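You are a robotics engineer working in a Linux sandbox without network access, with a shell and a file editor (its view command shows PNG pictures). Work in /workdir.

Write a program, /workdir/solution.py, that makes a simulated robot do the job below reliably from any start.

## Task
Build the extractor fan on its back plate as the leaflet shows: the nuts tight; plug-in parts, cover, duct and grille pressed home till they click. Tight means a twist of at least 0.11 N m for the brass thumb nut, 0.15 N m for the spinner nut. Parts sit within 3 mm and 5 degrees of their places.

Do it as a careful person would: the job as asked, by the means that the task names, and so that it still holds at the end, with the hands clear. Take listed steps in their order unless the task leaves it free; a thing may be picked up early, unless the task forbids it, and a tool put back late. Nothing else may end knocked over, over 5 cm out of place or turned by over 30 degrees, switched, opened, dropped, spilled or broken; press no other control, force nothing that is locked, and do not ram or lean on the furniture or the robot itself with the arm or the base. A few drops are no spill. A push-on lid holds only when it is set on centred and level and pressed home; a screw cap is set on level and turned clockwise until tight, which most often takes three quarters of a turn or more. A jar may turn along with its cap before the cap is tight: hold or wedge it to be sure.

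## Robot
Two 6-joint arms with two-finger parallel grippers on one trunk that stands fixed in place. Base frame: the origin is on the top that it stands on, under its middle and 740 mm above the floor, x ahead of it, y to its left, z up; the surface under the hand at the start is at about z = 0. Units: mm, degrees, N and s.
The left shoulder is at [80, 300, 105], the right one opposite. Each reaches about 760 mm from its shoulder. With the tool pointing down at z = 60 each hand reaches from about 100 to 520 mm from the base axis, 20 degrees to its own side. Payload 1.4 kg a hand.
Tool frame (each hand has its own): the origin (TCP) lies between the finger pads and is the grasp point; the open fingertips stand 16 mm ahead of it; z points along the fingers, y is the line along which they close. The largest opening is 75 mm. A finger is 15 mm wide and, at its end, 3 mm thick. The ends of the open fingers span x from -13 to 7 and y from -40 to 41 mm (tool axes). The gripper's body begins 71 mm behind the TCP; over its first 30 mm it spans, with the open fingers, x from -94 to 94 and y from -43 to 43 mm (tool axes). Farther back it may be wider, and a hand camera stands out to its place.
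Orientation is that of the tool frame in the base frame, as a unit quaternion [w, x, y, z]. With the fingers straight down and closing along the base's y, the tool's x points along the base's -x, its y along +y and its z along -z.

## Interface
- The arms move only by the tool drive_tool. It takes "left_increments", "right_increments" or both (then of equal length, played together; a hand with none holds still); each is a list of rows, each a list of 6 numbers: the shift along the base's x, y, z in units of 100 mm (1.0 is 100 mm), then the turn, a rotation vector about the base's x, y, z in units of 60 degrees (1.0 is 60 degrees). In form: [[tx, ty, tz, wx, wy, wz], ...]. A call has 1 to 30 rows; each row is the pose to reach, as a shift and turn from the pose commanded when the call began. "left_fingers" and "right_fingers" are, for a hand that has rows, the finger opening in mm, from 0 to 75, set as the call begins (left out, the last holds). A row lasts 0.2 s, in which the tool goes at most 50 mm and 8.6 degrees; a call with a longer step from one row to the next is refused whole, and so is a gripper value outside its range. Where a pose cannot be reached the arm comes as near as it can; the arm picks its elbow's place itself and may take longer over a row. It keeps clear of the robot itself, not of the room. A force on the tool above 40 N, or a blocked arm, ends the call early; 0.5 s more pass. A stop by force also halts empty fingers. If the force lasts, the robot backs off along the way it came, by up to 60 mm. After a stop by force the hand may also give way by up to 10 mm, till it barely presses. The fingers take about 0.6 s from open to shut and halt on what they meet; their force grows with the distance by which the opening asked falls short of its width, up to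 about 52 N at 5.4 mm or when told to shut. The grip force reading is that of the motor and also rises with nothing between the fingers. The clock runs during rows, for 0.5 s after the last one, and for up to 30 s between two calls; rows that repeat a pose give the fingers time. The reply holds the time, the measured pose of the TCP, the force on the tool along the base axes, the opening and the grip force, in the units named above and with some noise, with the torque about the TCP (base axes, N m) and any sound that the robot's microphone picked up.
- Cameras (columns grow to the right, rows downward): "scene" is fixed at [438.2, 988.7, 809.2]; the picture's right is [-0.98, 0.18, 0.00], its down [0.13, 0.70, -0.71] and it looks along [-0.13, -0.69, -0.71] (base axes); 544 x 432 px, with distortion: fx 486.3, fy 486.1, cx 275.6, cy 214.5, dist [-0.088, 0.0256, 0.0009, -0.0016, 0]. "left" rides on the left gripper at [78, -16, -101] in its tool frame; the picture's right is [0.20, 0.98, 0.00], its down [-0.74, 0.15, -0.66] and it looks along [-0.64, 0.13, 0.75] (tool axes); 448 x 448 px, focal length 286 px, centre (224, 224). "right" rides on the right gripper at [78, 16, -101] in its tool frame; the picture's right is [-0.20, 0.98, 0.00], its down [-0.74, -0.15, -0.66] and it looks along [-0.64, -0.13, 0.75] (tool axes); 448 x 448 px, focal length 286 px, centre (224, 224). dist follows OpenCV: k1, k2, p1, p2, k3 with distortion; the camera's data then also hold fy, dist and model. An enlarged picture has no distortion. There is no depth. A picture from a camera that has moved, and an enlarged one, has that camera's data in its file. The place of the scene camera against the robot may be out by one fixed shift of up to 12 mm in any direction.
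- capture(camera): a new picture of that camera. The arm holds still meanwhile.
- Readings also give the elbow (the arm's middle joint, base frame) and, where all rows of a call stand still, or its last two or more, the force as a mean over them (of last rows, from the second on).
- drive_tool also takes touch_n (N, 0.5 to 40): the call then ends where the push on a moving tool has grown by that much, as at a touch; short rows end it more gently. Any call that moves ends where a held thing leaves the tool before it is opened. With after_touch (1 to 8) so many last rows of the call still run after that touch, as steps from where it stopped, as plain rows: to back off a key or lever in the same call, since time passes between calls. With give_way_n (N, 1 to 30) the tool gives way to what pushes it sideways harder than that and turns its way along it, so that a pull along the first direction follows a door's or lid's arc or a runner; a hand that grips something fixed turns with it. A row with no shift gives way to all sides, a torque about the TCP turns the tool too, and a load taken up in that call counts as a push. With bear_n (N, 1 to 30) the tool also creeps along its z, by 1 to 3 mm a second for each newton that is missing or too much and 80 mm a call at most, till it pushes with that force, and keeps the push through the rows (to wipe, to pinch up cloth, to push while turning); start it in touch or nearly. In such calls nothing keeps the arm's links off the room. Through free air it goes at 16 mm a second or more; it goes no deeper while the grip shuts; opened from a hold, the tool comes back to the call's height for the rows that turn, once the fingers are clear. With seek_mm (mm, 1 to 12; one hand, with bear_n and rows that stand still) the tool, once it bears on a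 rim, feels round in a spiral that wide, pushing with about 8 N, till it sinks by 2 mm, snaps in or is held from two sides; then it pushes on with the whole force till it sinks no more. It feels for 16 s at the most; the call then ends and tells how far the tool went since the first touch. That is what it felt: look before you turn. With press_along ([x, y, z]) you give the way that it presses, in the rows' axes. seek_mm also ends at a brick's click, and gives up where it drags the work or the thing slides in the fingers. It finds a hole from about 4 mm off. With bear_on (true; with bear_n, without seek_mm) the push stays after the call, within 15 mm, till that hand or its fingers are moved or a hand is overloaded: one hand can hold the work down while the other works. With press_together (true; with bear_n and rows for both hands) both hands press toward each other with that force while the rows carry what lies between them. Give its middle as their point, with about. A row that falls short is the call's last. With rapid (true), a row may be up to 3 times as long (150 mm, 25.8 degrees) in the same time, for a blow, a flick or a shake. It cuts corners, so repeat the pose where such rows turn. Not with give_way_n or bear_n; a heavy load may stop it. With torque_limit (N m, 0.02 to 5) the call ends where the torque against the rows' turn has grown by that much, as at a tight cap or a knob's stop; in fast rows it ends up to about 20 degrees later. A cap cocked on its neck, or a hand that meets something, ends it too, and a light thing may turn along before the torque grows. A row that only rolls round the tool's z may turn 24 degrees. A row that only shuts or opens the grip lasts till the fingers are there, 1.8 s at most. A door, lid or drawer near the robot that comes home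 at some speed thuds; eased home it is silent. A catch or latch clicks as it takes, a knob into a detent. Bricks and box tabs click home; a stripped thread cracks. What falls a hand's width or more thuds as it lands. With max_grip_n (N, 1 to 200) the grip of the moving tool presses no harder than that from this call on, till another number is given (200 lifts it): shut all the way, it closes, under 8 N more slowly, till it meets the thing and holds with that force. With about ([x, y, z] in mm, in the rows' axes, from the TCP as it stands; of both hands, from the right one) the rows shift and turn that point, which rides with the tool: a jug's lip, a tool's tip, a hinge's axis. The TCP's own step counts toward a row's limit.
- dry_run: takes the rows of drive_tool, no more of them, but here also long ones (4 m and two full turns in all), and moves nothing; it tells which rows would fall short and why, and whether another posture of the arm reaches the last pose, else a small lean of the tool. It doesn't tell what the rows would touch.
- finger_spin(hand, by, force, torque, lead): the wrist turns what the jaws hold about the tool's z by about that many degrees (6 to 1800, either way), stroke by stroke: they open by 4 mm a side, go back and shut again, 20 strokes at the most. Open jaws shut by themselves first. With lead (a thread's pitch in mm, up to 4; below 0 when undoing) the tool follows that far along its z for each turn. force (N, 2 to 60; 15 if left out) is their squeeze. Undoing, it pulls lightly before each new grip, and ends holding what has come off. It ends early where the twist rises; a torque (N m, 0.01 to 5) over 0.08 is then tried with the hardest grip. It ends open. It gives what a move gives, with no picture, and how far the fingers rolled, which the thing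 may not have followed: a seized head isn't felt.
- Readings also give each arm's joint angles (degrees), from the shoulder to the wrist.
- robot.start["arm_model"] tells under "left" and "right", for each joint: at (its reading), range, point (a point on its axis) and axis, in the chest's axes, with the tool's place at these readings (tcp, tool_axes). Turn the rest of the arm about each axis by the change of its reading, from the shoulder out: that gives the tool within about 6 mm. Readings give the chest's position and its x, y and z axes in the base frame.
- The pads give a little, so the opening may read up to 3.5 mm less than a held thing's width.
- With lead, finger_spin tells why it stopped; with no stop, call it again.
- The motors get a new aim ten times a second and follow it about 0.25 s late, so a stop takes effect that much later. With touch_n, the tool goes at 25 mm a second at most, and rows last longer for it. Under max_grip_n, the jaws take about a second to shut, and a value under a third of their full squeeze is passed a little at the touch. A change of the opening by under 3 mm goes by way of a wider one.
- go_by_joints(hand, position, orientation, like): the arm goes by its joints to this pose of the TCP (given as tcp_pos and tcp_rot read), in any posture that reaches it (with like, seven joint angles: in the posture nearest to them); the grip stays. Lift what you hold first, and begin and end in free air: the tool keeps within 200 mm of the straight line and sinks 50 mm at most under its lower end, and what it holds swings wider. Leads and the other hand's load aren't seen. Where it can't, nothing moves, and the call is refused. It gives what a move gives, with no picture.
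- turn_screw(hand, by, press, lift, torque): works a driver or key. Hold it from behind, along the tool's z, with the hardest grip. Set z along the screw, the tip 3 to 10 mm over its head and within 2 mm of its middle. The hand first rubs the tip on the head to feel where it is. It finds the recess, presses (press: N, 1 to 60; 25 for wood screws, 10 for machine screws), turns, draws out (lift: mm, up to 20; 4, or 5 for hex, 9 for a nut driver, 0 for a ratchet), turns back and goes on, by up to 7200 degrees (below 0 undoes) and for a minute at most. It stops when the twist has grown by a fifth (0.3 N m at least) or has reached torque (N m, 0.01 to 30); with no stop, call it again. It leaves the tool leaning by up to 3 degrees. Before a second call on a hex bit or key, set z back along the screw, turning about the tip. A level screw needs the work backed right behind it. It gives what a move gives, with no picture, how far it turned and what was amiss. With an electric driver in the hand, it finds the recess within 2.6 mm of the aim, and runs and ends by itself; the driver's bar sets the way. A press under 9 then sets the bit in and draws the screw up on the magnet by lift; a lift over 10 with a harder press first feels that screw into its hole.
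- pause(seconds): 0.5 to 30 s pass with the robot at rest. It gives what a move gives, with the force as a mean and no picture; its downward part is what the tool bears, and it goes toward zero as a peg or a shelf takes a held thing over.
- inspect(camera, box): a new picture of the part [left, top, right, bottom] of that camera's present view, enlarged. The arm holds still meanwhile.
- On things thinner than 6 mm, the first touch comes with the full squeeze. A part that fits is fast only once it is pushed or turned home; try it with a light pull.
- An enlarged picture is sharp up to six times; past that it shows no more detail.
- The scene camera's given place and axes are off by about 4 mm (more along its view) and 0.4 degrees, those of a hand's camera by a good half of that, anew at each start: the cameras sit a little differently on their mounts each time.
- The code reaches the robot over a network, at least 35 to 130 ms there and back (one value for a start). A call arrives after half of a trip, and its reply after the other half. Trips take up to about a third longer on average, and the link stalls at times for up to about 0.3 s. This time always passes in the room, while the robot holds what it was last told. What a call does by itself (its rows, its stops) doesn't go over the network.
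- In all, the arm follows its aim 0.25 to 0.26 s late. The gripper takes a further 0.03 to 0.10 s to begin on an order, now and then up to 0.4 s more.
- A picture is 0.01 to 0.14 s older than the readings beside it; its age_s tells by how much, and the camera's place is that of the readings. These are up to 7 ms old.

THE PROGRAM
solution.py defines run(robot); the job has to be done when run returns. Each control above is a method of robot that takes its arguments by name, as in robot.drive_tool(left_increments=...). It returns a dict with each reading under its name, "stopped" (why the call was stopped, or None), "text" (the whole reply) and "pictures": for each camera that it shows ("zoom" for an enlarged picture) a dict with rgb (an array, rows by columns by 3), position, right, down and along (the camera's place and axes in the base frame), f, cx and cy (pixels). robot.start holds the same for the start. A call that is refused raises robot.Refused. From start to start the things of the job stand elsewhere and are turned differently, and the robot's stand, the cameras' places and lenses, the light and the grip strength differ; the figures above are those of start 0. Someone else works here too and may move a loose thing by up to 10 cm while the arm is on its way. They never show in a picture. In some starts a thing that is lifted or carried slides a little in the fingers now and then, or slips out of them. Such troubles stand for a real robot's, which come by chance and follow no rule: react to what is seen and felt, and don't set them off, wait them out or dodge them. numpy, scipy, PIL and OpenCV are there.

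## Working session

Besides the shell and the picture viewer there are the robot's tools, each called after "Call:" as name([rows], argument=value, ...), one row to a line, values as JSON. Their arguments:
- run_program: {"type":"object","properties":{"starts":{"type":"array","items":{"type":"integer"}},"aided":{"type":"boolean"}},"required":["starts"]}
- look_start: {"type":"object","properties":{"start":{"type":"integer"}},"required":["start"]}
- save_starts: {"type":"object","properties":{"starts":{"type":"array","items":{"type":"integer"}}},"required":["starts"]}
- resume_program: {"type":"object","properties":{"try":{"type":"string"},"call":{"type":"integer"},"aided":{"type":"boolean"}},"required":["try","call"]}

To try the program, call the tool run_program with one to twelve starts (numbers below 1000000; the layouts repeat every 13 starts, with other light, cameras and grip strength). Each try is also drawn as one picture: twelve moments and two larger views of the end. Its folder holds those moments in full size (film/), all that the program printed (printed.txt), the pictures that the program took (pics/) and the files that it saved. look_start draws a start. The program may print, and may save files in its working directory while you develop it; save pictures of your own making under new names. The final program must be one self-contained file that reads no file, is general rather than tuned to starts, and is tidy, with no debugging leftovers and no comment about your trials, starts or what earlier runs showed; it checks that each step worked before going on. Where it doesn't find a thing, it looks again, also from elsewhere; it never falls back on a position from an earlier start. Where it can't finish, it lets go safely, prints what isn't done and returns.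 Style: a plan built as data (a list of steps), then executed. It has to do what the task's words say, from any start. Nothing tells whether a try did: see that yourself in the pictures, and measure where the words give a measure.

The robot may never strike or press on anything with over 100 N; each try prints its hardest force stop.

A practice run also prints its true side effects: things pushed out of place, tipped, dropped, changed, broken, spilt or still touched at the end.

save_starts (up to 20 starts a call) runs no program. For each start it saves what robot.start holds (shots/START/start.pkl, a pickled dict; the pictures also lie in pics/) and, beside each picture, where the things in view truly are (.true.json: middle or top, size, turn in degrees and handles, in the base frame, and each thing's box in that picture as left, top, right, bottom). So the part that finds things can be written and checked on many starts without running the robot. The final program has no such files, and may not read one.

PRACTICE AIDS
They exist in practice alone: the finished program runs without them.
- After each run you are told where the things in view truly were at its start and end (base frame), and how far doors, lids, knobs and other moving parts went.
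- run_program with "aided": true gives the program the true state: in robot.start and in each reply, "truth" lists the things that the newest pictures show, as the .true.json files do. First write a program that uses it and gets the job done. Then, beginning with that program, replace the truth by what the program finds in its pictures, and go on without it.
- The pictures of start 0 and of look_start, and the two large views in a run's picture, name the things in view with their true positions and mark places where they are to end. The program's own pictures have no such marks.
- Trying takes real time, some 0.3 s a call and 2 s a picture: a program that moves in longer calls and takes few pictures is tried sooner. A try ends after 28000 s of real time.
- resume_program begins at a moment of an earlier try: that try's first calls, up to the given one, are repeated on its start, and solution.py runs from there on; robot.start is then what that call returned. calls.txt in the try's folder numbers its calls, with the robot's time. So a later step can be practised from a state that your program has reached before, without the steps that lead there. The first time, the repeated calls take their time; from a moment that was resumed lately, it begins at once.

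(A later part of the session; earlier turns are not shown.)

View /workdir/runs/044_start38/film.png

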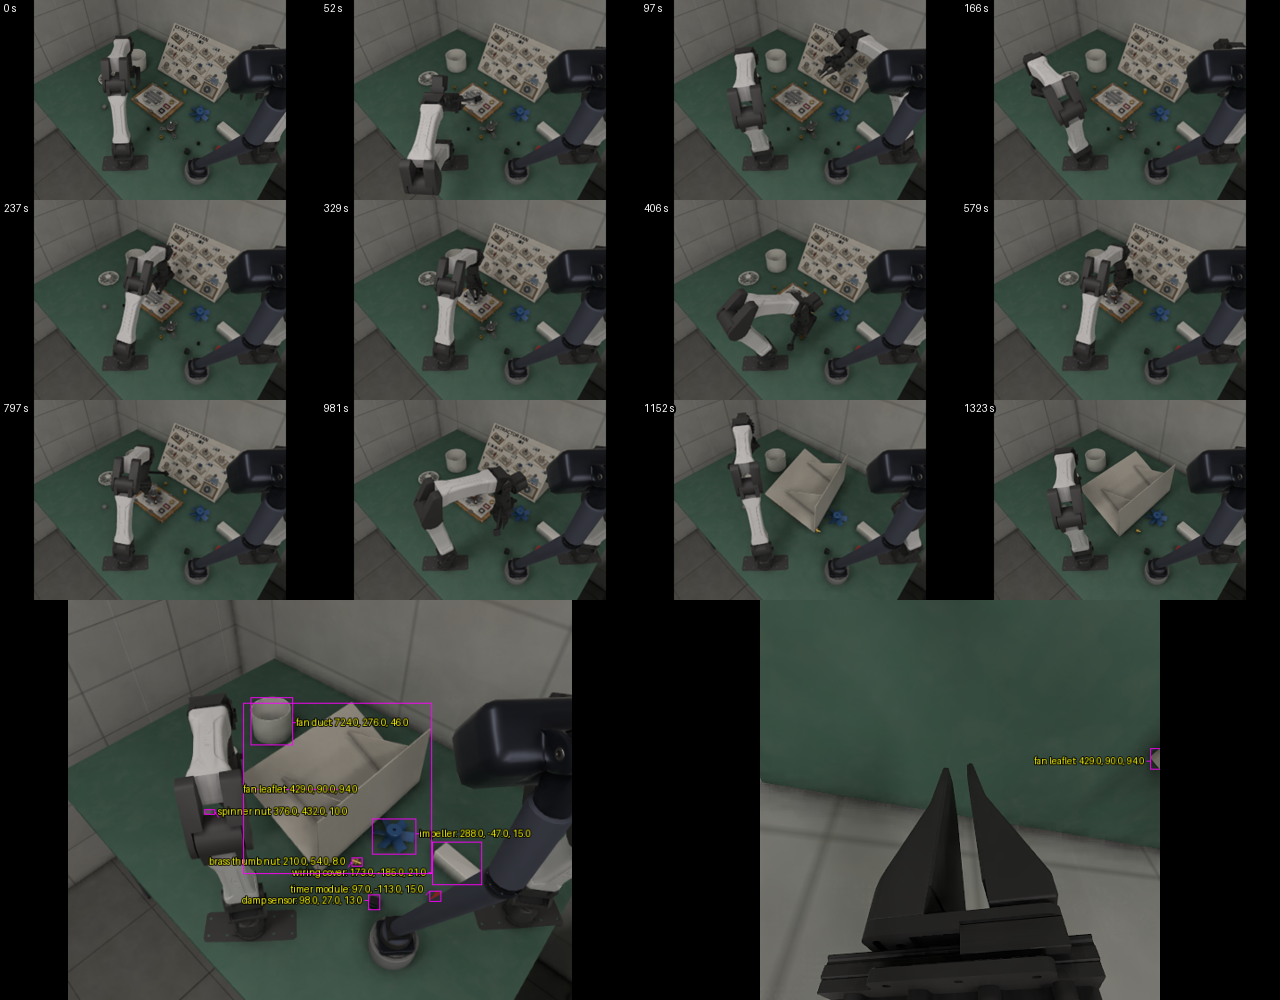

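```bash
cd /workdir; ls; wc -l src/*.py; cat solution.py; ls runs | tail -20
```

```text
backup
dev
mos.py
pics
runs
shots
solution.py
src
start0
   113 src/a_geometry.py
   190 src/b_solids.py
    97 src/c_models.py
   217 src/d_vision.py
   302 src/e_arm.py
    77 src/f_gauge.py
   113 src/g_room.py
   130 src/h_grips.py
   117 src/i_bench.py
   362 src/j_survey.py
   238 src/k_handling.py
   379 src/l_fitting.py
    31 src/m_plan.py
  2366 total
import sys; sys.path.insert(0,'/workdir/dev')
import wrap
def run(robot):
    wrap.go(robot)
040_start33
040_start34
040_start35
040_start36
040_start37
041_start37
042_start37
043_start30
044_start38
044_start39
044_start40
044_start41
044_start42
044_start44
044_start45
044_start46
044_start47
044_start48
044_start49
044_start50
```

```bash
cd /workdir; cat src/m_plan.py src/l_fitting.py
```

```text
# ---------------------------------------------------------------------------------------------- the job

PLAN = [
    *(Step("grommet", stud + DECK * Z, 35, 25, "laid") for stud in STUDS),
    Step("motor", (0, 0, DECK + 2), 33, 15, "laid"),
    *(Step("thumb nut", stud + (DECK + 13) * Z, 24, 12, "screwed", rest=6, pitch=1.0, twist=0.11) for stud in STUDS),
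    Step("damp sensor", (SOCKET_X, -40, DECK), 18, 6.3, "pressed"),
    Step("timer", (SOCKET_X, 0, DECK), 18, 6.3, "pressed"),
    Step("capacitor", (SOCKET_X, 40, DECK), 18, 6.3, "pressed"),
    Step("cover", (SOCKET_X, 0, DECK), 42, 4.6, "pressed"),
    Step("impeller", (0, 0, DECK + 38), 51, 42, "laid", onto="motor"),
    Step("spinner nut", (0, 0, DECK + 68), 21, 12, "screwed", onto="motor", rest=7.5, pitch=1.25, twist=0.15),
    Step("duct", (0, 0, DECK), 96, 6, "pressed"),
    Step("grille", (0, 0, DECK + 84.2), 45, 7.8, "let go and pressed", rest=3.5, push=0),
]


def run(robot):
    fitter, left_to_do = Fitter(robot), list(PLAN)
    try:
        fitter.draw_in()
        fitter.persist(fitter.survey)
        while left_to_do:
            fitter.persist(fitter.install, left_to_do[0])
            print("Fitted:", left_to_do.pop(0).name)
        fitter.persist(fitter.secure)
    except (Stuck, Trouble, robot.Refused) as trouble:
        print(f"Stopped: {trouble}. Not done: {', '.join(step.name for step in left_to_do)}.")
    fitter.withdraw()


# ---------------------------------------------------------------------------------------------- fitting

@dataclass(eq=False)
class Step:
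    """One part to fit, with its foot at a place in the plate's frame.

    It comes straight down from `start` mm over its seat, meets its guide at `entry` mm, and slides down to `rest`
    mm with a push of some N. The guide belongs to the plate, or to the fitted part `onto`. As its finish it is
    "laid" there, "pressed" till it clicks, "let go and pressed" from above, or "screwed" down a thread of some
    pitch till it holds a twist (N m).
    """
    name: str
    at: tuple
    start: float
    entry: float
    finish: str
    onto: str = None
    rest: float = 0.0
    push: float = 3.0
    pitch: float = 1.0
    twist: float = 0.0

    @property
    def kind(self):
        return KINDS[self.name]

    @property
    def seat(self):
        return pose(self.at)


SCREW_TILT = -15  # A hand that leans so has its wrist over the nut, and turns it with the wrist alone.

WRIST_DRAG = 0.09  # N m that the wrist's own friction adds to a twist

LIGHT_PRESSES, HARD_PRESSES = (4, 8, 12), (17, 24)  # N

# Large parts that latch in one exact place. Once fitted they show where the plate is, much of which they hide.
LANDMARKS = ("cover", "duct")

# Where a part feels for its guide, along and across the camera's line of sight.
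PROBES = ((0, 0), (0.8, 0), (-0.8, 0), (0, 0.8), (0, -0.8), (1.7, 0), (-1.7, 0))


def screw_yaw(T):
    """The turn about the vertical of a tool that leans as it does for screwing."""
    return yaw_of(T @ pose(R=turn(Y * SCREW_TILT) @ DOWN).T)


def lowest_tip(T):
    """The point of the shut fingers, in the tool's frame, that stands lowest."""
    return np.array(min(([x, 0, TIP] for x in (FINGER[0][1], 7)), key=lambda tip: T[2, :3] @ tip))


class Fitter(Handler):
    """Brings parts home on the plate with the left hand. `work` is the plate's pose as that hand sees it just now."""

    def __init__(self, robot):
        super().__init__(robot)
        self.buttons = {}  # For each latched part that lies open: the tool's pose, on the plate, that presses it.

    @property
    def catches(self):
        """How many more catches hold than did as this attempt at a step began."""
        return self.left.catches + self.right.catches

    def stroke_range(self, step):
        """The longest range of yaw, from its counter-clockwise end, through which the hand can turn a nut."""
        grip = next(grip for grip in grips_of(step.kind) if grip.tilt == SCREW_TILT)
        space, yaws = self.space(self.left, grip.width + 9, loaded=False), np.arange(0, 360, 4)
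        turns = [[self.plate @ step.seat @ standing(0, 0, yaw - screw_yaw(grip.T), height) @ grip.T
                  for height in (0, step.rest)] for yaw in yaws]
        free = [way_cost(space, poses, 2.5) < np.inf for poses in turns]
        lengths = [next(n for n in range(len(yaws)) if not free[k - n]) for k in range(len(yaws))]
        if max(lengths) < 12:
            raise Trouble(f"there is no room to turn the {step.name}")
        first = yaws[np.argmax(lengths)]
        return first, first - 4 * (max(lengths) - 1)

    def seating(self, step):
        """A function that gives, for a grip, the least cost of fitting the part with it and the part's pose for that."""
        known = {}
        first, last = self.stroke_range(step) if step.finish == "screwed" else (0, 0)

        def cost_of(T, grip):
            key = (T[:3].round(1) + 0.0).tobytes()
            if key not in known:
                poses = [shifted(self.plate @ T, Z * h) for h in (0, step.entry, step.start)]
                known[key] = way_cost(self.space(self.left, grip.width + 8, loaded=False),
                                      poses + [backed(poses[0], grip.back)], 1.5)
            return known[key]

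        @lru_cache(None)
        def best(grip):
            seats = [step.seat @ standing(0, 0, yaw) for yaw in np.arange(0, 360, step.kind.period or 12)]
            if step.finish == "screwed":
                seats = [seat for seat in seats
                         if grip.tilt == SCREW_TILT and (first - screw_yaw(seat @ grip.T)) % 360 < first - last]
            if abs(grip.tilt) > (15 if step.finish == "pressed" else 31) or grip.only_to_carry:
                seats = []
            return min(((cost_of(seat @ grip.T, grip), seat) for seat in seats), key=lambda option: option[0],
                       default=(np.inf, None))

        return best

    def fetch(self, step):
        """Gets a part into the left hand, by way of a free spot if need be. Gives the pose that it is to have."""
        self.park(self.right)
        seating = self.seating(step)

        def direct(part):
            return self.choose_grip(self.left, part, lambda grip: seating(grip)[0])

        for _ in range(3):
            parts = self.find(step.kind)
            self.park(self.right)
            for part in parts:
                grip = direct(part)
                if grip:
                    self.pick(self.left, part, grip)
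                    return seating(grip)[1]
            self.bring_near(min(parts, key=lambda part: min(norm(part.T[:3, 3] - arm.chain.base) for arm in self.arms)), direct)
        raise Trouble(f"the left hand cannot take the {step.name}")

    def sight(self, step, seat, doubt):
        """Fits the plate, whose place is in doubt by so many mm, to new pictures. Gives the pictures."""
        arm = self.left
        corners, entry = step.kind.model.corners, self.work @ seat @ pose(Z * step.entry)
        points = carry(entry, corners * (1, 1, 0)), carry(arm.tool @ arm.held.T if arm.held else self.work @ seat, corners)
        views = [arm.picture(), self.close_view(arm, np.vstack(points))]
        marks = [part for part in self.fitted if part.kind.name in LANDMARKS]
        bodies = [Body(PLATE, self.work)] + [part.body(self.work) for part in marks]
        others = self.hiding() + [part.body(self.work, True) for part in self.fitted if part not in marks]
        found = fit(views, arm.camera, bodies, others, entry, doubt * np.repeat([1, 0.2], 3), [2 * doubt, 1.5, 1.2, 0.8])
        if found.match < 0.65:
            slid = slid_across(views[0], arm.camera, bodies[0], bodies[1:] + others, bodies[0].middle, 15)
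            again = fit(views, arm.camera, bodies, others, entry, np.repeat([6, 1], 3), [7, 5, 3, 2, 1.2, 0.8],
                        twist_of(inverse(entry) @ slid @ entry))
            found = again if again.match > found.match + 0.03 else found
        if found.match < 0.5:
            raise Trouble("the back plate cannot be made out")
        self.work = found.move @ self.work
        if arm.held:
            assembly = [Body(PLATE, self.work)] + [part.body(self.work) for part in self.fitted]
            if self.watch_held(arm, views[1], assembly) < POOR / 2:
                raise Trouble(f"the {step.name} cannot be made out in the fingers")
        return views

    def hiding(self):
        arm = self.left
        return [self.hand(arm)] + [part.body(unsure=True) for part in self.loose] + ([arm.held.body(arm.tool, True)] if arm.held else [])

    def fit_fitted(self, part, views, doubt):
        """Fits a part on the plate to some pictures. Gives its pose in the plate's frame, and the fit."""
        rest = [Body(PLATE, self.work)] + [other.body(self.work) for other in self.fitted if other is not part]
        found = fit(views, self.left.camera, [part.body(self.work)], self.hiding() + rest, self.work @ part.T, doubt, [2, 1.2, 0.8])
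        return inverse(self.work) @ found.move @ self.work @ part.T, found

    def over(self, seat, height):
        """The tool's pose at which the held part stands at a height over a seat; a round part may keep its turn."""
        held, seat = self.left.held, self.work @ seat
        yaw = 0 if held.kind.period else yaw_of(inverse(seat) @ self.left.tool @ held.T)
        return seat @ standing(0, 0, yaw, height) @ inverse(held.T)

    def height(self, seat):
        return (inverse(self.work @ seat) @ self.left.tool @ self.left.held.T)[2, 3]

    def bear(self, goal, force, point):
        """Takes the tool toward a pose while a point of it pushes down with a force."""
        arm = self.left
        q = arm.chain.solve(goal, -1.0)
        if q is None:
            raise Trouble("the left arm cannot reach")
        self.check_move(arm, arm.push(q, -force * Z, point, 4 + int(norm(gap(arm.tool, goal)[:3]) / 4)))

    def bear_down(self, seat, height, force):
        """Pushes the held part toward a height over its seat."""
        self.bear(self.over(seat, height), force, self.left.held.T[:3, 3])

    def approach(self, step, seat):
        """Brings the held part close over its guide. Gives its seat, which follows the part that it goes onto."""
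        arm, self.work = self.left, self.plate
        self.travel(arm, arm.chain.solve(shifted(self.plate @ seat, Z * step.start) @ inverse(arm.held.T), 0.5))
        views = self.sight(step, seat, 2.0)
        for guide in (part for part in self.fitted if part.kind.name == step.onto):
            T, found = self.fit_fitted(guide, views, [0.7, 0.7, 0.1, 0.1, 0.1, 1.0])
            if found.match > 0.5 and found.count > 60:
                guide.T = T
            seat = shifted(seat, (guide.T[:3, 3] - seat[:3, 3]) * (1, 1, 0))
        if step.start > step.entry + 20:
            self.slide(arm, self.over(seat, step.entry + 14), 10.0)
            self.sight(step, seat, 1.5)
        return seat

    def sink(self, step, seat):
        """Pushes the held part down from the mouth of its guide. Gives whether it went as far as it should."""
        if step.finish == "pressed":
            for force in LIGHT_PRESSES:
                self.bear_down(seat, 0, force)
                if self.catches > 0:
                    return True
            self.left.relax()
            self.sight(step, seat, 0.8)
            return self.height(seat) < step.entry / 2 - 0.5
        for height in sorted({max(step.entry - 8, step.rest), step.rest}, reverse=True):
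            self.bear_down(seat, height, step.push)
            if self.height(seat) > height + 1 + step.entry / 5:
                return False
        return True

    def insert(self, step, seat):
        """Sets the held part into its guide and pushes it down; where it stands on the rim, it tries a little aside."""
        arm = self.left
        sight = unit(carry(inverse(self.work), arm.camera[:3, 3]) * (1, 1, 0) - seat[:3, 3] * (1, 1, 0))
        for along, across in PROBES:
            aim = shifted(seat, along * sight + across * np.cross(Z, sight))
            self.slide(arm, self.over(aim, step.entry + 5), 8.0)
            for _ in range(2):
                self.sight(step, seat, 0.8)
                shoulder = arm.trim(self.over(aim, step.entry), arm.held.T[:3, 3], 0.25, above=4.0)
            if norm((inverse(self.work @ aim) @ arm.tool @ arm.held.T)[:2, 3]) > 3:
                continue
            arm.lower(shoulder + 1.3 * (step.push > 0))
            if self.sink(step, seat):
                return
            arm.relax()
        raise Trouble(f"the {step.name} does not go in")

    def screw(self, step, seat):
        """Turns the held nut down by long strokes, gripped too lightly to do harm, and tightens it by short, firm ones."""
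        arm, grip, axis = self.left, self.left.hold, self.work @ pose(seat[:3, 3])
        opening, (first, last) = grip.width + 9, self.stroke_range(step)
        arm.held = None

        def yaw():
            return first + 30 - (first + 30 - screw_yaw(inverse(axis) @ arm.tool)) % 360

        def stroke(end, spin, fingers, wait=4, **options):
            """Turns the hand about the nut. Gives how far it turned clockwise, and the twist that it ended with."""
            start, height = yaw(), max(0, step.rest - step.pitch * turned / 360)
            path = [arm.chain.solve(axis @ standing(0, 0, angle - screw_yaw(grip.T), height) @ grip.T, -1.0)
                    for angle in np.linspace(start, end, int(abs(end - start) / 4) + 2)]
            if any(q is None for q in path):
                self.let_go(arm, opening)
                raise Trouble(f"the hand cannot turn the {step.name}")
            path = [q + arm.strain(-1.5 * Z * (fingers == 0), np.zeros(3), q) for q in path]
            rows = arm.rows_along(path, 50, spin)
            if arm.drive(path[:1] * wait + rows + rows[-1:] * 2, fingers, **options):
                arm.grip(opening)
                arm.anchor()
            return start - yaw(), arm.reply["left_moment"][2] - WRIST_DRAG

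        turned, due, misses, twists = 0, 360 * step.rest / step.pitch - 15, 0, []
        while turned < 720 * step.rest / step.pitch and misses < 3:
            if turned < due - 10:
                by, twist = stroke(max(last, yaw() - due + turned), 7.4, 0, max_grip_n=3800 * step.twist / grip.width)
                due, twists = turned if twist > 0.7 * step.twist else due, []
            else:
                by, twist = stroke(yaw() - (5 if twists and twists[-1] > step.twist else 10), 3, 0, 0 if twists else 6, max_grip_n=200)
                twists.append(twist)
            turned += by
            held = abs(arm.opening - grip.width) < 5
            if held and twists and (twist > 2 * step.twist or len(twists) > 4 and min(twists[-5:]) > 1.3 * step.twist):
                return
            if len(twists) > 7 and max(twists[-4:]) < 0.6 * step.twist:
                due = turned + 180
            if not held:
                due, misses = turned, misses + 1
            if not held or yaw() < last + (10 if twists else 40):
                stroke(first, 11, opening, rapid=True)
                twists = []
        self.let_go(arm, opening)
        raise Trouble(f"the {step.name} does not get tight")

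    def press_on(self, button, wanted):
        """Presses with the fingertips, harder till so many catches have taken."""
        arm, above, touching = self.left, self.left.tool, self.work @ button
        arm.grip(2)
        self.slide(arm, shifted(touching, 6 * Z), 6.0)
        for force in LIGHT_PRESSES + HARD_PRESSES:
            if force in LIGHT_PRESSES or self.catches < wanted:
                self.bear(touching, force, lowest_tip(touching))
        arm.relax()
        self.slide(arm, above, 8.0)

    def secure(self):
        """Presses the latched parts home again if a catch has been heard to let go."""
        for step, button in self.buttons.items():
            poses = [shifted(self.plate @ button, height * Z) for height in (25, 6)]
            if self.catches < 0 and way_cost(self.space(self.left, 2), poses, 2.0) < np.inf:
                self.work = self.plate
                self.travel(self.left, self.left.chain.solve(poses[0]), 2)
                self.sight(step, step.seat, 2.0)
                self.press_on(button, -1)
        if self.catches < 0:
            print("A catch has let go, and has not taken again.")
        self.left.catches = self.right.catches = 0

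    def latch(self, step, seat, held, held_at):
        """Makes sure that a part that has just been let go has clicked home; else it is taken out again."""
        grip = inverse(self.work) @ held_at
        top = carry(grip, PINCH) * (1, 1, 0) + carry(seat, step.kind.model.high) * Z
        button = shifted(grip, top - carry(grip, lowest_tip(grip)))
        if self.catches < 1:
            self.press_on(button, 1)
        if self.catches < 1:
            self.take_back(held, held_at)
            raise Trouble(f"the {step.name} does not click home")
        self.left.catches -= 1
        self.fitted.append(Part(step.kind, seat))
        self.buttons = {other: T for other, T in self.buttons.items()
                        if step.kind.model.distance(carry(inverse(seat) @ T, lowest_tip(T))) > 3} | {step: button}

    def take_back(self, held, held_at):
        """Grips a part again that has just been let go."""
        arm = self.left
        arm.grip(arm.hold.width + 9)
        self.slide(arm, held_at, 8.0)
        arm.grip(0, 5)
        arm.held = held

    def confirm(self, step, part):
        """Looks, from elsewhere too if need be, whether a part that has been let go sits in its place."""
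        arm, others = self.left, None
        self.fitted.append(part)
        for _ in range(4):
            with suppress(Trouble):
                if others:
                    self.travel(arm, others.pop(len(others) // 2))
                T, found = self.fit_fitted(part, self.sight(step, part.T, 1.5), [1, 1, 1, 0.5, 0.5, 3])
                if found.count > 30 and found.match > POOR and norm(T[:3, 3] - part.T[:3, 3]) < 3:
                    return
            others = others or self.viewpoints(arm, part.body(self.work).middle)
        self.fitted.remove(part)
        self.unseen = np.maximum(self.unseen, 3 * around(self.plate[:3, 3], 150))
        raise Trouble(f"the {step.name} is not in its place")

    def install(self, step):
        """Carries out a step of the plan."""
        arm = self.left
        self.secure()
        seat = self.approach(step, self.fetch(step))
        self.insert(step, seat)
        held, held_at = arm.held, arm.tool
        if step.finish == "screwed":
            self.screw(step, seat)
        self.let_go(arm, arm.hold.width + 9)
        if step.finish.endswith("pressed"):
            self.latch(step, seat, held, held_at)
        else:
            yaw = yaw_of(inverse(self.work @ seat) @ held_at @ held.T)
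            self.confirm(step, Part(step.kind, seat @ standing(0, 0, yaw)))

    def empty_hands(self):
        """Gets both hands clear, and puts down what they hold."""
        for arm in self.arms:
            self.back_off(arm)
            if arm.held:
                self.put_down(arm)

    def persist(self, action, *arguments):
        """Carries out an action; after a mishap it starts afresh."""
        for _ in range(8):
            try:
                self.empty_hands()
                return action(*arguments)
            except (Trouble, self.robot.Refused) as trouble:
                print(f"Trying again: {trouble}.")
        raise Stuck("there have been too many mishaps")

    def withdraw(self):
        """Puts down what is held, and takes the hands away from the work."""
        for action in (self.empty_hands, self.empty_hands, lambda: self.park(self.left), lambda: self.park(self.right)):
            try:
                action()
            except (Trouble, self.robot.Refused) as trouble:
                print(trouble)
```

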